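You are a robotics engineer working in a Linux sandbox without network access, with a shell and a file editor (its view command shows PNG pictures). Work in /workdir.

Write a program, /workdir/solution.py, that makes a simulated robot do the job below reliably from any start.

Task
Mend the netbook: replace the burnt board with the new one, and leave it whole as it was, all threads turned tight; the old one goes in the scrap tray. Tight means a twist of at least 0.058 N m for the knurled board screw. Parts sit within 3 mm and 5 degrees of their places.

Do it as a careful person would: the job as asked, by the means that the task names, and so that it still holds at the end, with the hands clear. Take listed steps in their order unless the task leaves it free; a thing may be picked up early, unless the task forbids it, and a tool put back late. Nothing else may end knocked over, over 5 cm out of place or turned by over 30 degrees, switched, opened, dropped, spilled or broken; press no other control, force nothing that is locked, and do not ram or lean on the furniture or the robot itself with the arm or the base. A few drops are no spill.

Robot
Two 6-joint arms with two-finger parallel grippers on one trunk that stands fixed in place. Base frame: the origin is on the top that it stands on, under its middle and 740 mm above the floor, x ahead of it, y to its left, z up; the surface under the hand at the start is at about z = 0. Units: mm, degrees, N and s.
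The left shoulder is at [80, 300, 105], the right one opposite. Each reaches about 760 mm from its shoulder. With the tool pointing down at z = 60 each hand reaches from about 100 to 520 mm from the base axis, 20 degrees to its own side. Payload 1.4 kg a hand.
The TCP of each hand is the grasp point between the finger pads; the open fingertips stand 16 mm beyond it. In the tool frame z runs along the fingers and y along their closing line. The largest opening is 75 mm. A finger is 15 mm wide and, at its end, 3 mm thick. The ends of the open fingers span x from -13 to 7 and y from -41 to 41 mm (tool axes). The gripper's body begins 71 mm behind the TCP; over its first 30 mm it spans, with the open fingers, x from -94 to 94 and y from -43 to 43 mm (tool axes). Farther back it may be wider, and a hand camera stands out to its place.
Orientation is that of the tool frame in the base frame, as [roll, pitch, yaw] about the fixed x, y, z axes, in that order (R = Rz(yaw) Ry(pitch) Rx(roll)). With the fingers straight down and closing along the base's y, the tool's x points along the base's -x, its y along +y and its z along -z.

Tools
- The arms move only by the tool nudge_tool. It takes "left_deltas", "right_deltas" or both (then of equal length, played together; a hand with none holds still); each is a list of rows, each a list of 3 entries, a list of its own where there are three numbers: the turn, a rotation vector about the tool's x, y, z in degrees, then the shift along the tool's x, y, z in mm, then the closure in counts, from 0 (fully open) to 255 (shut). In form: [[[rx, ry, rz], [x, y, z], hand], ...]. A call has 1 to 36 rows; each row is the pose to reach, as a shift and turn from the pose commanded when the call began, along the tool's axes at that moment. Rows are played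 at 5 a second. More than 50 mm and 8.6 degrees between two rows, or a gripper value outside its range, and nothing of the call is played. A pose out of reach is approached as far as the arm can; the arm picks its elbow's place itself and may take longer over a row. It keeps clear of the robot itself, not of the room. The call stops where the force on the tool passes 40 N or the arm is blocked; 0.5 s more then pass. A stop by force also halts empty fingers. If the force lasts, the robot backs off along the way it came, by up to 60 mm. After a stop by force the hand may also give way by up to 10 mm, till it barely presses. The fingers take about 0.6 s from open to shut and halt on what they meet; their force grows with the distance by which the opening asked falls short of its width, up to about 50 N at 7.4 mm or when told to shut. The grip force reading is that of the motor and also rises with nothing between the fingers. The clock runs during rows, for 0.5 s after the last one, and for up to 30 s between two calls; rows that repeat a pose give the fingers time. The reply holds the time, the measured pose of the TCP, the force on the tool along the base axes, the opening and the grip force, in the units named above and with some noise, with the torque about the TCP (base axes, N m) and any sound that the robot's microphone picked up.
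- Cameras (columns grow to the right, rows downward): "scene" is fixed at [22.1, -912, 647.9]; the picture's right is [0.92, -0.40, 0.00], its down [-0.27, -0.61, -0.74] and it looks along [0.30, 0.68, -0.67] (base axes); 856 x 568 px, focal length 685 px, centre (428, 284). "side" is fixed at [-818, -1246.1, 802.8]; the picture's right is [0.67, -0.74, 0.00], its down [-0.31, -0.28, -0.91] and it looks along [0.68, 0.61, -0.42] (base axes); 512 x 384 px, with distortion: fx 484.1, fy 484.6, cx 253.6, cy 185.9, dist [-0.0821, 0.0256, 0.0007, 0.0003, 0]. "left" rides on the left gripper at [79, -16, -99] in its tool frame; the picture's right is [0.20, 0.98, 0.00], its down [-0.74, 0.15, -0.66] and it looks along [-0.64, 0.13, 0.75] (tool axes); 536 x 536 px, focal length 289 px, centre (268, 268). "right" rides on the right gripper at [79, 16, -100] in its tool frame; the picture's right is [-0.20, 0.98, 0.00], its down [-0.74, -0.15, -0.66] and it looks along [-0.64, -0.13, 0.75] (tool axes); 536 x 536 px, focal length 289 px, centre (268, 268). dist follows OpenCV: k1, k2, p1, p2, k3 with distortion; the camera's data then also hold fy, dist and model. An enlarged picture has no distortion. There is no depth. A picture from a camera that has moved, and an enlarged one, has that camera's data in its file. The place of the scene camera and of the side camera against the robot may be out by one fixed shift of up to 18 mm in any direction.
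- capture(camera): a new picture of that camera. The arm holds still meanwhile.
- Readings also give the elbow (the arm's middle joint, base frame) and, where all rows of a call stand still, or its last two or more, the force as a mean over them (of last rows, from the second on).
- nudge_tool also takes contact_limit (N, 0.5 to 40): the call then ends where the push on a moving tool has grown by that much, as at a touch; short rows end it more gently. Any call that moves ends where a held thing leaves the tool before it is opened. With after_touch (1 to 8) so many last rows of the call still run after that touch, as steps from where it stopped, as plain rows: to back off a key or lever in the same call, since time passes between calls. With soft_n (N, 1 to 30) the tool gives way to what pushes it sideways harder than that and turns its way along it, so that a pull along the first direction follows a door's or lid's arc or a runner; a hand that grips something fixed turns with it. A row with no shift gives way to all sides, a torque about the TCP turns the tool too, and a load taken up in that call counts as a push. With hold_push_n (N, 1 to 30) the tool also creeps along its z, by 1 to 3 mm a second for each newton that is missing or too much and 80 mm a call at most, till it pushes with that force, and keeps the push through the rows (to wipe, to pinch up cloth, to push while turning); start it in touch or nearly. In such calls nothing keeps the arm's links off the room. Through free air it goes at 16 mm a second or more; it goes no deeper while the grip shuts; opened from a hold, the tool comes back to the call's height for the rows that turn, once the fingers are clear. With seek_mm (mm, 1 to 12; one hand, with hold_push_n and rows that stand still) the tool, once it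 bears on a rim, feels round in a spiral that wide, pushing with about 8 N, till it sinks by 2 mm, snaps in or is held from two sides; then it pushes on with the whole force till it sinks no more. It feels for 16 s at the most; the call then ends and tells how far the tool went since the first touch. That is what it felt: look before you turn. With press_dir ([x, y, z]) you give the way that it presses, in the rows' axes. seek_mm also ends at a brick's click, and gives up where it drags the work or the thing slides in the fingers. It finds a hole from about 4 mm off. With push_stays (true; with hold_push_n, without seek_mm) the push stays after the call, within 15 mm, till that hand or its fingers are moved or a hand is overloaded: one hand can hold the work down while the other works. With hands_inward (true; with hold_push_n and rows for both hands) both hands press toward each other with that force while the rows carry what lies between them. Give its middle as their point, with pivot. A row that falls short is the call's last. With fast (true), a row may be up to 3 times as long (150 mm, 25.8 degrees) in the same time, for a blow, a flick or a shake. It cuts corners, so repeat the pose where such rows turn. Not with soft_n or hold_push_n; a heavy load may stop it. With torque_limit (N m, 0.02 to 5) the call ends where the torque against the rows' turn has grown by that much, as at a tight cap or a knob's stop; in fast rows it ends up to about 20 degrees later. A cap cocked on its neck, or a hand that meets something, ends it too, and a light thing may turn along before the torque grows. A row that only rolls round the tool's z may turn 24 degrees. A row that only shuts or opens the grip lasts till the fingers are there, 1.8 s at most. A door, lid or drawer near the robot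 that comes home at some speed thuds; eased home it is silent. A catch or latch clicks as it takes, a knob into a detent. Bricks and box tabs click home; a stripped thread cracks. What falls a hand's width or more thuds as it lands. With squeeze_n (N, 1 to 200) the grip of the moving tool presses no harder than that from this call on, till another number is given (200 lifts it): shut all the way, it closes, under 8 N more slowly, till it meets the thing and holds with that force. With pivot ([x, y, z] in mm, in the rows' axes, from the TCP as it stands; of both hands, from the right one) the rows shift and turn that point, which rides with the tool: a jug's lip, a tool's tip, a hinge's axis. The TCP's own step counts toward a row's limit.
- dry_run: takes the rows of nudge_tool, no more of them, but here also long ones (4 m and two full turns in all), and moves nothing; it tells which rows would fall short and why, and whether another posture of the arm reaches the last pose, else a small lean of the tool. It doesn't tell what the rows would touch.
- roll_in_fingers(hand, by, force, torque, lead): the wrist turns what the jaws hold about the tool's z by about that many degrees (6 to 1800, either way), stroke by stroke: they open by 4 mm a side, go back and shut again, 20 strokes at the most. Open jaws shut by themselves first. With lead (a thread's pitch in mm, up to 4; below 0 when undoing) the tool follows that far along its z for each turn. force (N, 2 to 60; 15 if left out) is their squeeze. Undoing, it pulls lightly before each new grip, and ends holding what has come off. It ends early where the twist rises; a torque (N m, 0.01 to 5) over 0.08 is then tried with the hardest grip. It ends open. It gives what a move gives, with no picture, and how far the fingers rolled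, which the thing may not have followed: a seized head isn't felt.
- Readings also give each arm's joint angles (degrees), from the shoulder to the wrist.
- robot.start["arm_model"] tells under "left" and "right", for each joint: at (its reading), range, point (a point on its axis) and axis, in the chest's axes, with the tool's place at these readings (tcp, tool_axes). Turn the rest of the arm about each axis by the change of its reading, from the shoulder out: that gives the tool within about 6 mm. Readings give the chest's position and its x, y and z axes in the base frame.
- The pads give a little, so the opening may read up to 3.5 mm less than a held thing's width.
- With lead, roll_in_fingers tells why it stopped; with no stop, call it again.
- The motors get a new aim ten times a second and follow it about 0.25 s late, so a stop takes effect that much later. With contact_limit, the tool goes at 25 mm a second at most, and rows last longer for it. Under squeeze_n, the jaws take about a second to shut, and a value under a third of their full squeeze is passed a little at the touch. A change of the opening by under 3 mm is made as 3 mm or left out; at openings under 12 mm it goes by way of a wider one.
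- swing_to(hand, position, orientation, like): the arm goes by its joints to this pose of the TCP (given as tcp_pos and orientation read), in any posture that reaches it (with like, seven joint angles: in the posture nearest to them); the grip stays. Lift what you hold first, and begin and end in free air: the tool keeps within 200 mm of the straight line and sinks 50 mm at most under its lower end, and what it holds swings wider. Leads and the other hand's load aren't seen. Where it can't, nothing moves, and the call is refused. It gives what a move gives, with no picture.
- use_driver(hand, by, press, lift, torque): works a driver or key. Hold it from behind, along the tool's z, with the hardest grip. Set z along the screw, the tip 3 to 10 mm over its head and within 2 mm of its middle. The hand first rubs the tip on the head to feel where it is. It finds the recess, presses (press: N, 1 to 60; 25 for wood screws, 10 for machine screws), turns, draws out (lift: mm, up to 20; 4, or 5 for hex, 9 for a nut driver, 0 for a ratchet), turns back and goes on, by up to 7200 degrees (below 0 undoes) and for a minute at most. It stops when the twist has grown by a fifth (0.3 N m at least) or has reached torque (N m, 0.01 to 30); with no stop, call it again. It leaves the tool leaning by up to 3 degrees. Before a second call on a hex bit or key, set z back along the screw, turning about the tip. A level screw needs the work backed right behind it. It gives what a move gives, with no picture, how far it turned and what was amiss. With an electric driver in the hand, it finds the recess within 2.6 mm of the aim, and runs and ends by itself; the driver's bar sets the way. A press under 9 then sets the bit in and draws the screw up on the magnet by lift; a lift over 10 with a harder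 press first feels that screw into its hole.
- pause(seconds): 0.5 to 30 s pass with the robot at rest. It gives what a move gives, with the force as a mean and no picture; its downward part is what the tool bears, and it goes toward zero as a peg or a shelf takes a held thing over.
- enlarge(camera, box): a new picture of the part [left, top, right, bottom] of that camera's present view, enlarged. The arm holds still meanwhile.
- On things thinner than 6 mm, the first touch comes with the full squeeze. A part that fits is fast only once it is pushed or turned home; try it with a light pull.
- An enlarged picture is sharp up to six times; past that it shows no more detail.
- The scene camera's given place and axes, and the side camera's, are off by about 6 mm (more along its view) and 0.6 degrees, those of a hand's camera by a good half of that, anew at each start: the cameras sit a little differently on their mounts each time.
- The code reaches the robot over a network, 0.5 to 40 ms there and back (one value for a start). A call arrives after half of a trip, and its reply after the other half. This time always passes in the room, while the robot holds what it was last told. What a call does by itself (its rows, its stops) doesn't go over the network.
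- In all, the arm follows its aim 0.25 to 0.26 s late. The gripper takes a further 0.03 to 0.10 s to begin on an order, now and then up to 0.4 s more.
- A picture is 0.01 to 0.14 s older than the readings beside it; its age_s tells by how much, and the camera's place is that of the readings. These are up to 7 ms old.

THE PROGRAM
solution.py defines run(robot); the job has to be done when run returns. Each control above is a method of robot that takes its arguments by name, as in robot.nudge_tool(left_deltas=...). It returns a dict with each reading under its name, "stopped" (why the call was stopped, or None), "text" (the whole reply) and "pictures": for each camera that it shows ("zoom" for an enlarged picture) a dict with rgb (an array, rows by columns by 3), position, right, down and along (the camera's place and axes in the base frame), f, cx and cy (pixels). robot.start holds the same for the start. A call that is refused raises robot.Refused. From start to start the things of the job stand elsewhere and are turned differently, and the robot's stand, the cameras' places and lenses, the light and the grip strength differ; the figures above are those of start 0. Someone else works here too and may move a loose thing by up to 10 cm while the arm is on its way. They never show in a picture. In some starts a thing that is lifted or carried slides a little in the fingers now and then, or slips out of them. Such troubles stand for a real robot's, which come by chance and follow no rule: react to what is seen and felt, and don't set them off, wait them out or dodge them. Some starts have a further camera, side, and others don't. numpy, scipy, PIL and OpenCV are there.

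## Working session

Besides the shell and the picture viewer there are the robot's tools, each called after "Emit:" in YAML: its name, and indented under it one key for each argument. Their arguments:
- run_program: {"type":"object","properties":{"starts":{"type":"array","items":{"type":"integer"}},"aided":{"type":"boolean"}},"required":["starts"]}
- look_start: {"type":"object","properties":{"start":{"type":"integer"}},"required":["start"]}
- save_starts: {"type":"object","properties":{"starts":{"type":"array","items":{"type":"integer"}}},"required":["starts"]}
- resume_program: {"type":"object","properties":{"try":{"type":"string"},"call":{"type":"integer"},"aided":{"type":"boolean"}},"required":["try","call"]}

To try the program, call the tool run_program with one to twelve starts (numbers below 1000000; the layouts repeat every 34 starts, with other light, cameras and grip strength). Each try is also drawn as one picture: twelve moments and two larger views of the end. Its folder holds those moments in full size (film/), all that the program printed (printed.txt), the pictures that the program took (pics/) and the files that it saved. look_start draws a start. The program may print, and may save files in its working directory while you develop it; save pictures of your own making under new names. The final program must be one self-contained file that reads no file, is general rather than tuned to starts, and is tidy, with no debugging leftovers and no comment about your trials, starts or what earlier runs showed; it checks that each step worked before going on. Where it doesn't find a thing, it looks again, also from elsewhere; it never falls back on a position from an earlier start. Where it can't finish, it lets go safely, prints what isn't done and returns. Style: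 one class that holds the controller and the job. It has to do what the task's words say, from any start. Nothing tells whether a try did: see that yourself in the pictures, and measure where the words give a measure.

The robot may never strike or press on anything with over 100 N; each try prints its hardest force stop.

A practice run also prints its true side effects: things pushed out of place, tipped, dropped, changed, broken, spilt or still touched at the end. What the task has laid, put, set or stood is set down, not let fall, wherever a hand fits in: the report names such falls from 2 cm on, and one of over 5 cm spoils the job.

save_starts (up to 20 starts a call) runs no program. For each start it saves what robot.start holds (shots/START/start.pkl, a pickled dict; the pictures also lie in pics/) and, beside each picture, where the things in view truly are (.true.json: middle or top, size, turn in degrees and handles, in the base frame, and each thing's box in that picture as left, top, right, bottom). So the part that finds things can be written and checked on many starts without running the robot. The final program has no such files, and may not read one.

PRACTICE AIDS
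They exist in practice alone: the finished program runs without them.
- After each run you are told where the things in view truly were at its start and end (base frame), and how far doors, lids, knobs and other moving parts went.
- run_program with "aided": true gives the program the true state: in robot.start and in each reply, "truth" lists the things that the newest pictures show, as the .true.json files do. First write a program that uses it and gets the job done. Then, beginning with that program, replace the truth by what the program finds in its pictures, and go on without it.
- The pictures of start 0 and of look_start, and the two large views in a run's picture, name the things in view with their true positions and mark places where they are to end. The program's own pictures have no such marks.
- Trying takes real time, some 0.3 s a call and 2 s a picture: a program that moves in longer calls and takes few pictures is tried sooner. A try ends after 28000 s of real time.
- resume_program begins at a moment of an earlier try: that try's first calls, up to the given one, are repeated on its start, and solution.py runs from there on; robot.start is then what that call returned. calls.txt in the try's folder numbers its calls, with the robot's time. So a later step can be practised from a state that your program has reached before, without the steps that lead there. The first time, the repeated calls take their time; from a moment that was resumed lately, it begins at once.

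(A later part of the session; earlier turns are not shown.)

Emit:
run_program:
  starts: [350,351,352,353,354,355,356,357,358,359,360,361]

```text
start 350: the program ran to its end; ended at 1238 s after 1133 calls; force stops 0; side effects: none; picture: runs/041_start350/film.png
truly, at the start (base frame, mm): new board middle [463.0, 39.0, 15.0], turned 172.0 degrees; knurled board screw middle [403.0, -167.0, 19.0], turned -90.0 degrees; knurled board screw middle [336.0, -167.0, 19.0], turned -90.0 degrees; knurled board screw middle [336.0, -272.0, 19.0], turned -90.0 degrees; netbook cooler middle [382.0, -303.0, 20.0], turned -90.0 degrees; netbook battery middle [289.0, -257.0, 18.0], turned -90.0 degrees; burnt board middle [366.0, -219.0, 21.0], turned -90.0 degrees; scrap top [400.0, -525.0, 4.0], turned -83.0 degrees; red power plug middle [292.0, 223.0, 6.0], turned 180.0 degrees; yellow network plug middle [327.0, 167.0, 7.0], turned 180.0 degrees; netbook leaflet middle [602.0, -302.0, 133.0], turned -91.0 degrees; wiring chart middle [603.0, 375.0, 133.0], turned -90.0 degrees; black power plug middle [222.0, 218.0, 6.0], turned 180.0 degrees; green data plug middle [257.0, 163.0, 5.0], turned 180.0 degrees; scrap tray middle [400.0, -525.0, 13.0], turned -83.0 degrees; blue data plug middle [187.0, 173.0, 5.0], turned 180.0 degrees
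truly, at the end (base frame, mm): new board middle [366.0, -219.0, 21.0], turned -90.0 degrees; knurled board screw middle [403.0, -167.0, 19.0], turned 178.0 degrees; knurled board screw middle [336.0, -167.0, 19.0], turned -173.0 degrees; knurled board screw middle [336.0, -271.0, 19.0], turned -174.0 degrees; netbook cooler middle [382.0, -303.0, 20.0], turned -90.0 degrees; netbook battery middle [288.0, -257.0, 18.0], turned -90.0 degrees; burnt board middle [399.0, -524.0, 10.0], turned -83.0 degrees; scrap top [400.0, -525.0, 4.0], turned -83.0 degrees; red power plug middle [292.0, 223.0, 6.0], turned 180.0 degrees; yellow network plug middle [327.0, 167.0, 7.0], turned 180.0 degrees; wiring chart middle [603.0, 375.0, 133.0], turned -90.0 degrees; black power plug middle [222.0, 218.0, 6.0], turned 180.0 degrees; green data plug middle [257.0, 163.0, 5.0], turned 180.0 degrees; blue data plug middle [187.0, 173.0, 5.0], turned 180.0 degrees; scrap tray middle [400.0, -525.0, 13.0], turned -83.0 degrees; netbook leaflet middle [602.0, -302.0, 133.0], turned -91.0 degrees
Trouble in fitting the battery: the battery slipped out of the fingers.
The netbook is mended.

start 351: the program ran to its end; ended at 1207 s after 1052 calls; force stops 0; side effects: none; picture: runs/041_start351/film.png
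truly, at the start (base frame, mm): new board middle [470.0, 31.0, 16.0], turned 133.0 degrees; knurled board screw middle [403.0, -167.0, 19.0], turned -90.0 degrees; knurled board screw middle [336.0, -167.0, 19.0], turned -90.0 degrees; knurled board screw middle [336.0, -272.0, 19.0], turned -90.0 degrees; netbook cooler middle [382.0, -303.0, 20.0], turned -90.0 degrees; netbook battery middle [289.0, -257.0, 18.0], turned -90.0 degrees; burnt board middle [366.0, -219.0, 21.0], turned -90.0 degrees; scrap top [370.0, -529.0, 4.0], turned -100.0 degrees; red power plug middle [292.0, 223.0, 6.0], turned 180.0 degrees; yellow network plug middle [327.0, 167.0, 7.0], turned 180.0 degrees; netbook leaflet middle [596.0, -342.0, 133.0], turned -89.0 degrees; wiring chart middle [603.0, 375.0, 133.0], turned -90.0 degrees; black power plug middle [222.0, 218.0, 6.0], turned 180.0 degrees; green data plug middle [257.0, 163.0, 5.0], turned 180.0 degrees; scrap tray middle [370.0, -529.0, 13.0], turned -100.0 degrees; blue data plug middle [187.0, 173.0, 5.0], turned 180.0 degrees
truly, at the end (base frame, mm): new board middle [366.0, -220.0, 21.0], turned -90.0 degrees; knurled board screw middle [403.0, -167.0, 19.0], turned -171.0 degrees; knurled board screw middle [336.0, -167.0, 19.0], turned -172.0 degrees; knurled board screw middle [336.0, -271.0, 19.0], turned 178.0 degrees; netbook cooler middle [382.0, -303.0, 20.0], turned -90.0 degrees; netbook battery middle [288.0, -258.0, 18.0], turned -90.0 degrees; burnt board middle [371.0, -528.0, 10.0], turned 80.0 degrees; scrap top [370.0, -529.0, 4.0], turned -100.0 degrees; red power plug middle [292.0, 223.0, 6.0], turned 180.0 degrees; yellow network plug middle [327.0, 167.0, 7.0], turned 180.0 degrees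; wiring chart middle [603.0, 375.0, 133.0], turned -90.0 degrees; black power plug middle [222.0, 218.0, 6.0], turned 180.0 degrees; green data plug middle [257.0, 163.0, 5.0], turned 180.0 degrees; blue data plug middle [187.0, 173.0, 5.0], turned 180.0 degrees; netbook leaflet middle [596.0, -342.0, 133.0], turned -89.0 degrees; scrap tray middle [370.0, -529.0, 13.0], turned -100.0 degrees
The netbook is mended.

start 352: the program ran to its end; ended at 1123 s after 1039 calls; force stops 0; side effects: none; picture: runs/041_start352/film.png
truly, at the start (base frame, mm): new board middle [455.0, -1.0, 14.0], turned -45.0 degrees; knurled board screw middle [403.0, -217.0, 19.0], turned -90.0 degrees; knurled board screw middle [336.0, -217.0, 19.0], turned -90.0 degrees; knurled board screw middle [336.0, -322.0, 19.0], turned -90.0 degrees; netbook cooler middle [382.0, -353.0, 20.0], turned -90.0 degrees; netbook battery middle [289.0, -307.0, 18.0], turned -90.0 degrees; burnt board middle [366.0, -269.0, 21.0], turned -90.0 degrees; scrap top [352.0, -587.0, 4.0], turned -88.0 degrees; netbook leaflet middle [594.0, -326.0, 133.0], turned -91.0 degrees; wiring chart middle [603.0, 325.0, 133.0], turned -90.0 degrees; red power plug middle [292.0, 173.0, 6.0], turned 180.0 degrees; yellow network plug middle [327.0, 117.0, 7.0], turned 180.0 degrees; green data plug middle [257.0, 113.0, 5.0], turned 180.0 degrees; foam pad middle [383.0, -53.0, 5.0], turned -90.0 degrees; scrap tray middle [352.0, -587.0, 13.0], turned -88.0 degrees
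truly, at the end (base frame, mm): new board middle [367.0, -269.0, 21.0], turned -90.0 degrees; knurled board screw middle [403.0, -218.0, 19.0], turned -176.0 degrees; knurled board screw middle [336.0, -218.0, 19.0], turned -172.0 degrees; knurled board screw middle [336.0, -321.0, 19.0], turned -169.0 degrees; netbook cooler middle [382.0, -353.0, 20.0], turned -90.0 degrees; netbook battery middle [288.0, -308.0, 18.0], turned -90.0 degrees; burnt board middle [351.0, -587.0, 10.0], turned -88.0 degrees; scrap top [352.0, -587.0, 4.0], turned -88.0 degrees; wiring chart middle [603.0, 325.0, 133.0], turned -90.0 degrees; red power plug middle [292.0, 173.0, 6.0], turned 180.0 degrees; yellow network plug middle [327.0, 117.0, 7.0], turned 180.0 degrees; green data plug middle [257.0, 113.0, 5.0], turned 180.0 degrees; netbook leaflet middle [594.0, -326.0, 133.0], turned -91.0 degrees; foam pad middle [383.0, -53.0, 5.0], turned -90.0 degrees; scrap tray middle [352.0, -587.0, 13.0], turned -88.0 degrees
The netbook is mended.

start 353: the program ran to its end; ended at 1148 s after 1072 calls; force stops 0; side effects: none; picture: runs/041_start353/film.png
truly, at the start (base frame, mm): new board middle [345.0, 50.0, 17.0], turned -16.0 degrees; knurled board screw middle [403.0, -167.0, 19.0], turned -90.0 degrees; knurled board screw middle [336.0, -167.0, 19.0], turned -90.0 degrees; knurled board screw middle [336.0, -272.0, 19.0], turned -90.0 degrees; netbook cooler middle [382.0, -303.0, 20.0], turned -90.0 degrees; netbook battery middle [289.0, -257.0, 18.0], turned -90.0 degrees; burnt board middle [366.0, -219.0, 21.0], turned -90.0 degrees; scrap top [352.0, -520.0, 4.0], turned -87.0 degrees; yellow network plug middle [327.0, 167.0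, 7.0], turned 180.0 degrees; netbook leaflet middle [588.0, -276.0, 133.0], turned -88.0 degrees; wiring chart middle [603.0, 375.0, 133.0], turned -90.0 degrees; black power plug middle [222.0, 218.0, 6.0], turned 180.0 degrees; green data plug middle [257.0, 163.0, 5.0], turned 180.0 degrees; scrap tray middle [352.0, -520.0, 13.0], turned -87.0 degrees; blue data plug middle [187.0, 173.0, 5.0], turned 180.0 degrees; foam pad middle [387.0, -5.0, 5.0], turned -90.0 degrees
truly, at the end (base frame, mm): new board middle [366.0, -219.0, 21.0], turned -90.0 degrees; knurled board screw middle [403.0, -167.0, 19.0], turned -171.0 degrees; knurled board screw middle [336.0, -167.0, 19.0], turned -169.0 degrees; knurled board screw middle [336.0, -271.0, 19.0], turned -164.0 degrees; netbook cooler middle [382.0, -303.0, 20.0], turned -90.0 degrees; netbook battery middle [289.0, -257.0, 18.0], turned -90.0 degrees; burnt board middle [354.0, -522.0, 10.0], turned -87.0 degrees; scrap top [352.0, -520.0, 4.0], turned -87.0 degrees; yellow network plug middle [327.0, 167.0, 7.0], turned 180.0 degrees; wiring chart middle [603.0, 375.0, 133.0], turned -90.0 degrees; black power plug middle [222.0, 218.0, 6.0], turned 180.0 degrees; green data plug middle [257.0, 163.0, 5.0], turned 180.0 degrees; blue data plug middle [187.0, 173.0, 5.0], turned 180.0 degrees; scrap tray middle [352.0, -520.0, 13.0], turned -87.0 degrees; netbook leaflet middle [588.0, -276.0, 133.0], turned -88.0 degrees; foam pad middle [387.0, -6.0, 5.0], turned -90.0 degrees
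The netbook is mended.

start 354: the program ran to its end; ended at 1155 s after 1067 calls; force stops 0; side effects: none; picture: runs/041_start354/film.png
truly, at the start (base frame, mm): new board middle [410.0, 9.0, 16.0], turned 3.0 degrees; knurled board screw middle [403.0, -167.0, 19.0], turned -90.0 degrees; knurled board screw middle [336.0, -167.0, 19.0], turned -90.0 degrees; knurled board screw middle [336.0, -272.0, 19.0], turned -90.0 degrees; netbook cooler middle [382.0, -303.0, 20.0], turned -90.0 degrees; netbook battery middle [289.0, -257.0, 18.0], turned -90.0 degrees; burnt board middle [366.0, -219.0, 21.0], turned -90.0 degrees; scrap top [383.0, -533.0, 4.0], turned -76.0 degrees; red power plug middle [292.0, 223.0, 6.0], turned 180.0 degrees; yellow network plug middle [327.0, 167.0, 7.0], turned 180.0 degrees; netbook leaflet middle [601.0, -290.0, 133.0], turned -90.0 degrees; wiring chart middle [603.0, 375.0, 133.0], turned -90.0 degrees; black power plug middle [222.0, 218.0, 6.0], turned 180.0 degrees; green data plug middle [257.0, 163.0, 5.0], turned 180.0 degrees; scrap tray middle [383.0, -533.0, 13.0], turned -76.0 degrees; blue data plug middle [187.0, 173.0, 5.0], turned 180.0 degrees
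truly, at the end (base frame, mm): new board middle [366.0, -220.0, 21.0], turned -90.0 degrees; knurled board screw middle [403.0, -168.0, 19.0], turned -171.0 degrees; knurled board screw middle [336.0, -168.0, 19.0], turned -165.0 degrees; knurled board screw middle [336.0, -272.0, 19.0], turned -176.0 degrees; netbook cooler middle [382.0, -303.0, 20.0], turned -90.0 degrees; netbook battery middle [289.0, -257.0, 18.0], turned -90.0 degrees; burnt board middle [383.0, -532.0, 10.0], turned -77.0 degrees; scrap top [383.0, -533.0, 4.0], turned -76.0 degrees; red power plug middle [292.0, 223.0, 6.0], turned 180.0 degrees; yellow network plug middle [327.0, 167.0, 7.0], turned 180.0 degrees; wiring chart middle [603.0, 375.0, 133.0], turned -90.0 degrees; black power plug middle [222.0, 218.0, 6.0], turned 180.0 degrees; green data plug middle [257.0, 163.0, 5.0], turned 180.0 degrees; blue data plug middle [187.0, 173.0, 5.0], turned 180.0 degrees; foam pad middle [420.0, -39.0, 5.0], turned -90.0 degrees; netbook leaflet middle [601.0, -290.0, 133.0], turned -90.0 degrees
The netbook is mended.

start 355: the program ran to its end; ended at 1243 s after 1185 calls; force stops 0; side effects: none; picture: runs/041_start355/film.png
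truly, at the start (base frame, mm): new board middle [493.0, 21.0, 6.0], turned 121.0 degrees; knurled board screw middle [353.0, -167.0, 19.0], turned -90.0 degrees; knurled board screw middle [286.0, -167.0, 19.0], turned -90.0 degrees; knurled board screw middle [286.0, -272.0, 19.0], turned -90.0 degrees; netbook cooler middle [332.0, -303.0, 20.0], turned -90.0 degrees; netbook battery middle [239.0, -257.0, 18.0], turned -90.0 degrees; burnt board middle [316.0, -219.0, 21.0], turned -90.0 degrees; scrap top [338.0, -534.0, 4.0], turned -96.0 degrees; netbook leaflet middle [549.0, -291.0, 133.0], turned -89.0 degrees; wiring chart middle [553.0, 375.0, 133.0], turned -90.0 degrees; red power plug middle [242.0, 223.0, 6.0], turned 180.0 degrees; yellow network plug middle [277.0, 167.0, 7.0], turned 180.0 degrees; green data plug middle [207.0, 163.0, 5.0], turned 180.0 degrees; black power plug middle [172.0, 218.0, 6.0], turned 180.0 degrees; scrap tray middle [338.0, -534.0, 13.0], turned -96.0 degrees; blue data plug middle [137.0, 173.0, 5.0], turned 180.0 degrees
truly, at the end (base frame, mm): new board middle [316.0, -220.0, 21.0], turned -90.0 degrees; knurled board screw middle [353.0, -168.0, 19.0], turned 179.0 degrees; knurled board screw middle [286.0, -167.0, 19.0], turned -176.0 degrees; knurled board screw middle [286.0, -271.0, 19.0], turned -166.0 degrees; netbook cooler middle [332.0, -303.0, 20.0], turned -91.0 degrees; netbook battery middle [238.0, -257.0, 18.0], turned -90.0 degrees; burnt board middle [340.0, -536.0, 10.0], turned -96.0 degrees; scrap top [338.0, -534.0, 4.0], turned -96.0 degrees; wiring chart middle [553.0, 375.0, 133.0], turned -90.0 degrees; red power plug middle [242.0, 223.0, 6.0], turned 180.0 degrees; yellow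 network plug middle [277.0, 167.0, 7.0], turned 180.0 degrees; netbook leaflet middle [549.0, -291.0, 133.0], turned -89.0 degrees; green data plug middle [207.0, 163.0, 5.0], turned 180.0 degrees; black power plug middle [172.0, 218.0, 6.0], turned 180.0 degrees; foam pad middle [337.0, -5.0, 5.0], turned -90.0 degrees; scrap tray middle [338.0, -534.0, 13.0], turned -96.0 degrees
The netbook is mended.

start 356: the program ran to its end; ended at 1148 s after 1061 calls; force stops 0; side effects: none; picture: runs/041_start356/film.png
truly, at the start (base frame, mm): new board middle [322.0, 43.0, 18.0], turned 66.0 degrees; knurled board screw middle [403.0, -167.0, 19.0], turned -90.0 degrees; knurled board screw middle [336.0, -167.0, 19.0], turned -90.0 degrees; knurled board screw middle [336.0, -272.0, 19.0], turned -90.0 degrees; netbook cooler middle [382.0, -303.0, 20.0], turned -90.0 degrees; netbook battery middle [289.0, -257.0, 18.0], turned -90.0 degrees; burnt board middle [366.0, -219.0, 21.0], turned -90.0 degrees; scrap top [396.0, -514.0, 4.0], turned -87.0 degrees; red power plug middle [292.0, 223.0, 6.0], turned 180.0 degrees; yellow network plug middle [327.0, 167.0, 7.0], turned 180.0 degrees; netbook leaflet middle [597.0, -250.0, 133.0], turned -87.0 degrees; wiring chart middle [603.0, 375.0, 133.0], turned -90.0 degrees; black power plug middle [222.0, 218.0, 6.0], turned 180.0 degrees; green data plug middle [257.0, 163.0, 5.0], turned 180.0 degrees; scrap tray middle [396.0, -514.0, 13.0], turned -87.0 degrees; blue data plug middle [187.0, 173.0, 5.0], turned 180.0 degrees
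truly, at the end (base frame, mm): new board middle [366.0, -219.0, 21.0], turned -91.0 degrees; knurled board screw middle [403.0, -168.0, 19.0], turned 171.0 degrees; knurled board screw middle [336.0, -168.0, 19.0], turned -167.0 degrees; knurled board screw middle [336.0, -272.0, 19.0], turned -176.0 degrees; netbook cooler middle [382.0, -303.0, 20.0], turned -90.0 degrees; netbook battery middle [289.0, -258.0, 18.0], turned -90.0 degrees; burnt board middle [395.0, -516.0, 10.0], turned -87.0 degrees; scrap top [396.0, -514.0, 4.0], turned -87.0 degrees; red power plug middle [292.0, 223.0, 6.0], turned 180.0 degrees; yellow network plug middle [327.0, 167.0, 7.0], turned 180.0 degrees; wiring chart middle [603.0, 375.0, 133.0], turned -90.0 degrees; black power plug middle [222.0, 218.0, 6.0], turned 180.0 degrees; green data plug middle [257.0, 163.0, 5.0], turned 180.0 degrees; blue data plug middle [187.0, 173.0, 5.0], turned 180.0 degrees; netbook leaflet middle [597.0, -250.0, 133.0], turned -87.0 degrees; scrap tray middle [396.0, -514.0, 13.0], turned -87.0 degrees
The netbook is mended.

start 357: the program ran to its end; ended at 1128 s after 1046 calls; force stops 0; side effects: none; picture: runs/041_start357/film.png
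truly, at the start (base frame, mm): new board middle [502.0, 12.0, 16.0], turned 103.0 degrees; knurled board screw middle [403.0, -167.0, 19.0], turned -90.0 degrees; knurled board screw middle [336.0, -167.0, 19.0], turned -90.0 degrees; knurled board screw middle [336.0, -272.0, 19.0], turned -90.0 degrees; netbook cooler middle [382.0, -303.0, 20.0], turned -90.0 degrees; netbook battery middle [289.0, -257.0, 18.0], turned -90.0 degrees; burnt board middle [366.0, -219.0, 21.0], turned -90.0 degrees; scrap top [310.0, -528.0, 4.0], turned -104.0 degrees; red power plug middle [292.0, 223.0, 6.0], turned 180.0 degrees; yellow network plug middle [327.0, 167.0, 7.0], turned 180.0 degrees; netbook leaflet middle [583.0, -343.0, 133.0], turned -89.0 degrees; wiring chart middle [603.0, 375.0, 133.0], turned -90.0 degrees; black power plug middle [222.0, 218.0, 6.0], turned 180.0 degrees; green data plug middle [257.0, 163.0, 5.0], turned 180.0 degrees; blue data plug middle [187.0, 173.0, 5.0], turned 180.0 degrees; scrap tray middle [310.0, -528.0, 13.0], turned -104.0 degrees
truly, at the end (base frame, mm): new board middle [366.0, -219.0, 21.0], turned -90.0 degrees; knurled board screw middle [403.0, -167.0, 19.0], turned -170.0 degrees; knurled board screw middle [336.0, -167.0, 19.0], turned -179.0 degrees; knurled board screw middle [336.0, -271.0, 19.0], turned -167.0 degrees; netbook cooler middle [382.0, -303.0, 20.0], turned -90.0 degrees; netbook battery middle [288.0, -258.0, 18.0], turned -90.0 degrees; burnt board middle [309.0, -529.0, 10.0], turned -104.0 degrees; scrap top [310.0, -528.0, 4.0], turned -104.0 degrees; yellow network plug middle [327.0, 167.0, 7.0], turned 180.0 degrees; wiring chart middle [603.0, 375.0, 133.0], turned -90.0 degrees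; black power plug middle [222.0, 218.0, 6.0], turned 180.0 degrees; green data plug middle [257.0, 163.0, 5.0], turned 180.0 degrees; blue data plug middle [187.0, 173.0, 5.0], turned 180.0 degrees; netbook leaflet middle [583.0, -343.0, 133.0], turned -89.0 degrees; scrap tray middle [310.0, -528.0, 13.0], turned -104.0 degrees; foam pad middle [455.0, -37.0, 5.0], turned -93.0 degrees
The netbook is mended.

start 358: the program ran to its end; ended at 1178 s after 1017 calls; force stops 0; side effects: none; picture: runs/041_start358/film.png
truly, at the start (base frame, mm): new board middle [310.0, 38.0, 18.0], turned 35.0 degrees; knurled board screw middle [403.0, -167.0, 19.0], turned -90.0 degrees; knurled board screw middle [336.0, -167.0, 19.0], turned -90.0 degrees; knurled board screw middle [336.0, -272.0, 19.0], turned -90.0 degrees; netbook cooler middle [382.0, -303.0, 20.0], turned -90.0 degrees; netbook battery middle [289.0, -257.0, 18.0], turned -90.0 degrees; burnt board middle [366.0, -219.0, 21.0], turned -90.0 degrees; scrap top [375.0, -516.0, 4.0], turned -95.0 degrees; red power plug middle [292.0, 223.0, 6.0], turned 180.0 degrees; yellow network plug middle [327.0, 167.0, 7.0], turned 180.0 degrees; netbook leaflet middle [587.0, -305.0, 133.0], turned -89.0 degrees; wiring chart middle [603.0, 375.0, 133.0], turned -90.0 degrees; black power plug middle [222.0, 218.0, 6.0], turned 180.0 degrees; green data plug middle [257.0, 163.0, 5.0], turned 180.0 degrees; scrap tray middle [375.0, -516.0, 13.0], turned -95.0 degrees; blue data plug middle [187.0, 173.0, 5.0], turned 180.0 degrees
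truly, at the end (base frame, mm): new board middle [366.0, -219.0, 21.0], turned -90.0 degrees; knurled board screw middle [403.0, -167.0, 19.0], turned 178.0 degrees; knurled board screw middle [336.0, -168.0, 19.0], turned -174.0 degrees; knurled board screw middle [336.0, -272.0, 19.0], turned -174.0 degrees; netbook cooler middle [382.0, -303.0, 20.0], turned -90.0 degrees; netbook battery middle [288.0, -258.0, 18.0], turned -90.0 degrees; burnt board middle [375.0, -516.0, 10.0], turned -95.0 degrees; scrap top [375.0, -516.0, 4.0], turned -95.0 degrees; red power plug middle [292.0, 223.0, 6.0], turned 180.0 degrees; yellow network plug middle [327.0, 167.0, 7.0], turned 180.0 degrees; wiring chart middle [603.0, 375.0, 133.0], turned -90.0 degrees; black power plug middle [222.0, 218.0, 6.0], turned 180.0 degrees; green data plug middle [257.0, 163.0, 5.0], turned 180.0 degrees; blue data plug middle [187.0, 173.0, 5.0], turned 180.0 degrees; netbook leaflet middle [587.0, -305.0, 133.0], turned -89.0 degrees; scrap tray middle [375.0, -516.0, 13.0], turned -95.0 degrees
Trouble in fitting the new board: the new board slipped out of the fingers.
The netbook is mended.

start 359: the program ran to its end; ended at 1170 s after 1103 calls; force stops 0; side effects: none; picture: runs/041_start359/film.png
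truly, at the start (base frame, mm): new board middle [304.0, 10.0, 18.0], turned 20.0 degrees; knurled board screw middle [353.0, -167.0, 19.0], turned -90.0 degrees; knurled board screw middle [286.0, -167.0, 19.0], turned -90.0 degrees; knurled board screw middle [286.0, -272.0, 19.0], turned -90.0 degrees; netbook cooler middle [332.0, -303.0, 20.0], turned -90.0 degrees; netbook battery middle [239.0, -257.0, 18.0], turned -90.0 degrees; burnt board middle [316.0, -219.0, 21.0], turned -90.0 degrees; scrap top [220.0, -520.0, 4.0], turned -85.0 degrees; netbook leaflet middle [542.0, -285.0, 133.0], turned -90.0 degrees; wiring chart middle [553.0, 375.0, 133.0], turned -90.0 degrees; yellow network plug middle [277.0, 167.0, 7.0], turned 180.0 degrees; green data plug middle [207.0, 163.0, 5.0], turned 180.0 degrees; scrap tray middle [220.0, -520.0, 13.0], turned -85.0 degrees; foam pad middle [334.0, -18.0, 5.0], turned -85.0 degrees
truly, at the end (base frame, mm): new board middle [316.0, -219.0, 21.0], turned -90.0 degrees; knurled board screw middle [353.0, -168.0, 19.0], turned -172.0 degrees; knurled board screw middle [286.0, -167.0, 19.0], turned -169.0 degrees; knurled board screw middle [286.0, -271.0, 19.0], turned -177.0 degrees; netbook cooler middle [332.0, -303.0, 20.0], turned -90.0 degrees; netbook battery middle [238.0, -258.0, 18.0], turned -90.0 degrees; burnt board middle [223.0, -517.0, 10.0], turned -85.0 degrees; scrap top [220.0, -519.0, 4.0], turned -85.0 degrees; wiring chart middle [553.0, 375.0, 133.0], turned -90.0 degrees; yellow network plug middle [277.0, 167.0, 7.0], turned 180.0 degrees; netbook leaflet middle [542.0, -285.0, 133.0], turned -90.0 degrees; green data plug middle [207.0, 163.0, 5.0], turned 180.0 degrees; foam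 pad middle [334.0, -18.0, 5.0], turned -85.0 degrees; scrap tray middle [220.0, -519.0, 13.0], turned -85.0 degrees
The netbook is mended.

start 360: the program ran to its end; ended at 1149 s after 1089 calls; force stops 0; side effects: none; picture: runs/041_start360/film.png
truly, at the start (base frame, mm): new board middle [348.0, 27.0, 18.0], turned 149.0 degrees; knurled board screw middle [403.0, -167.0, 19.0], turned -90.0 degrees; knurled board screw middle [336.0, -167.0, 19.0], turned -90.0 degrees; knurled board screw middle [336.0, -272.0, 19.0], turned -90.0 degrees; netbook cooler middle [382.0, -303.0, 20.0], turned -90.0 degrees; netbook battery middle [289.0, -257.0, 18.0], turned -90.0 degrees; burnt board middle [366.0, -219.0, 21.0], turned -90.0 degrees; scrap top [366.0, -546.0, 4.0], turned -87.0 degrees; red power plug middle [292.0, 223.0, 6.0], turned 180.0 degrees; yellow network plug middle [327.0, 167.0, 7.0], turned 180.0 degrees; netbook leaflet middle [594.0, -229.0, 133.0], turned -92.0 degrees; wiring chart middle [603.0, 375.0, 133.0], turned -90.0 degrees; black power plug middle [222.0, 218.0, 6.0], turned 180.0 degrees; green data plug middle [257.0, 163.0, 5.0], turned 180.0 degrees; scrap tray middle [366.0, -546.0, 13.0], turned -87.0 degrees; foam pad middle [384.0, -14.0, 5.0], turned -89.0 degrees
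truly, at the end (base frame, mm): new board middle [366.0, -220.0, 21.0], turned -90.0 degrees; knurled board screw middle [403.0, -167.0, 19.0], turned -178.0 degrees; knurled board screw middle [336.0, -167.0, 19.0], turned -170.0 degrees; knurled board screw middle [336.0, -271.0, 19.0], turned -173.0 degrees; netbook cooler middle [382.0, -303.0, 20.0], turned -90.0 degrees; netbook battery middle [288.0, -258.0, 18.0], turned -90.0 degrees; burnt board middle [368.0, -545.0, 10.0], turned -88.0 degrees; scrap top [366.0, -546.0, 4.0], turned -87.0 degrees; red power plug middle [292.0, 223.0, 6.0], turned 180.0 degrees; yellow network plug middle [327.0, 167.0, 7.0], turned 180.0 degrees; wiring chart middle [603.0, 375.0, 133.0], turned -90.0 degrees; black power plug middle [222.0, 218.0, 6.0], turned 180.0 degrees; green data plug middle [257.0, 163.0, 5.0], turned 180.0 degrees; blue data plug middle [187.0, 173.0, 5.0], turned 180.0 degrees; foam pad middle [384.0, -14.0, 5.0], turned -89.0 degrees; netbook leaflet middle [594.0, -229.0, 133.0], turned -92.0 degrees
The netbook is mended.

start 361: the program ran to its end; ended at 1127 s after 1066 calls; force stops 0; side effects: none; picture: runs/041_start361/film.png
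truly, at the start (base frame, mm): new board middle [506.0, -15.0, 16.0], turned -24.0 degrees; knurled board screw middle [403.0, -217.0, 19.0], turned -90.0 degrees; knurled board screw middle [336.0, -217.0, 19.0], turned -90.0 degrees; knurled board screw middle [336.0, -322.0, 19.0], turned -90.0 degrees; netbook cooler middle [382.0, -353.0, 20.0], turned -90.0 degrees; netbook battery middle [289.0, -307.0, 18.0], turned -90.0 degrees; burnt board middle [366.0, -269.0, 21.0], turned -90.0 degrees; scrap top [337.0, -583.0, 4.0], turned -89.0 degrees; netbook leaflet middle [583.0, -380.0, 133.0], turned -90.0 degrees; wiring chart middle [603.0, 325.0, 133.0], turned -90.0 degrees; red power plug middle [292.0, 173.0, 6.0], turned 180.0 degrees; yellow network plug middle [327.0, 117.0, 7.0], turned 180.0 degrees; black power plug middle [222.0, 168.0, 6.0], turned 180.0 degrees; green data plug middle [257.0, 113.0, 5.0], turned 180.0 degrees; foam pad middle [447.0, -54.0, 5.0], turned -103.0 degrees; blue data plug middle [187.0, 123.0, 5.0], turned 180.0 degrees
truly, at the end (base frame, mm): new board middle [365.0, -269.0, 21.0], turned -90.0 degrees; knurled board screw middle [403.0, -218.0, 19.0], turned -179.0 degrees; knurled board screw middle [336.0, -218.0, 19.0], turned -174.0 degrees; knurled board screw middle [336.0, -321.0, 19.0], turned -167.0 degrees; netbook cooler middle [382.0, -353.0, 20.0], turned -90.0 degrees; netbook battery middle [288.0, -308.0, 18.0], turned -90.0 degrees; burnt board middle [337.0, -582.0, 10.0], turned -89.0 degrees; scrap top [337.0, -583.0, 4.0], turned -89.0 degrees; wiring chart middle [603.0, 325.0, 133.0], turned -90.0 degrees; red power plug middle [292.0, 173.0, 6.0], turned 180.0 degrees; yellow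 network plug middle [327.0, 117.0, 7.0], turned 180.0 degrees; black power plug middle [222.0, 168.0, 6.0], turned 180.0 degrees; green data plug middle [257.0, 113.0, 5.0], turned 180.0 degrees; netbook leaflet middle [583.0, -380.0, 133.0], turned -90.0 degrees; scrap tray middle [337.0, -583.0, 13.0], turned -89.0 degrees; blue data plug middle [187.0, 123.0, 5.0], turned 180.0 degrees
The netbook is mended.
```

```bash
cd /workdir && cmp solution.py dev/final_039.py && cmp solution.py runs/041_start361/solution.py && echo same; python3 -m pyflakes solution.py 2>&1 | head; grep -nE "open\(|pickle|imwrite|imread|truth|TODO|debug|print\(|^class |^import|^from" solution.py; grep -niE "trial|earlier run|start [0-9]" solution.py; cat runs/039_*/printed.txt runs/040_*/printed.txt runs/041_*/printed.txt | sort | uniq -c; grep -l slipped runs/0{39,40,41}_*/printed.txt | wc -l
```

```text
same
python3.13: No module named pyflakes
8:from contextlib import suppress
9:from itertools import product
10:from types import SimpleNamespace
12:import cv2
13:import numpy as np
14:from scipy.ndimage import map_coordinates
15:from scipy.optimize import minimize
16:from scipy.spatial.transform import Rotation
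233:def footprint(part):
469:class NetbookRepair:
989:        room = self.room_at(apply(poses, footprint(part)), part, planned)
1022:            if self.room_at(apply(pose, footprint(self.load)), self.load).min() > 6:
1440:                print('Trouble in %s: %s.' % (name, trouble))
1455:        print('Not done: %s.' % ', '.join(step[0] for step in steps) if steps else 'The netbook is mended.')
     36 The netbook is mended.
      1 Trouble in fitting the battery: the battery did not go home.
      1 Trouble in fitting the battery: the battery slipped out of the fingers.
      2 Trouble in fitting the cooler: the cooler slipped out of the fingers.
      2 Trouble in fitting the new board: the new board is not where it was last seen.
      2 Trouble in fitting the new board: the new board slipped out of the fingers.
      1 Trouble in scrapping the burnt board: the burnt board slipped out of the fingers.
      1 Trouble in storing the third screw: the hand does not come to rest at its aim.
6
```

View /workdir/runs/041_start358/film.png

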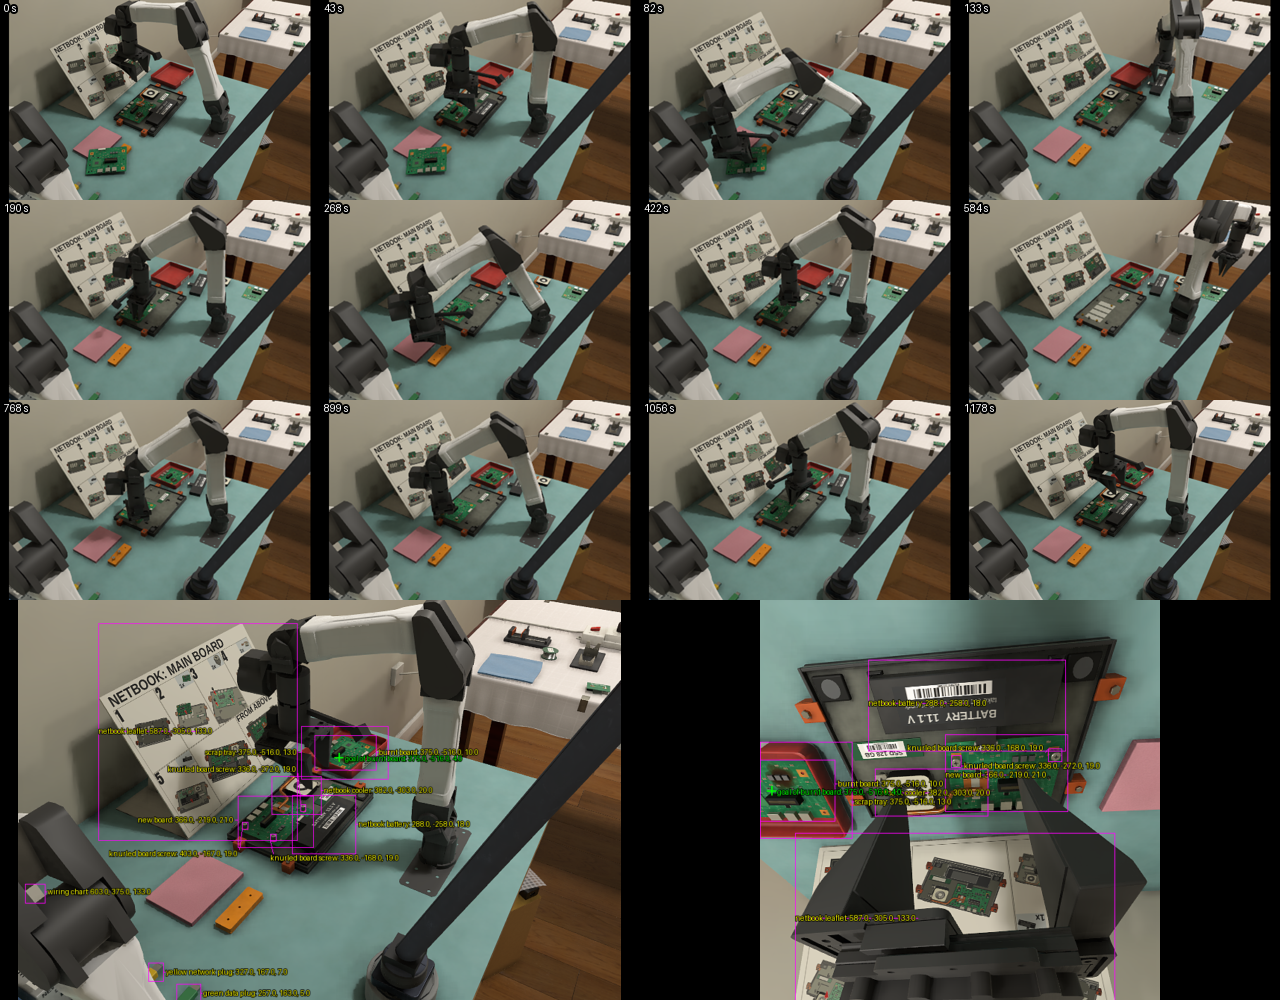

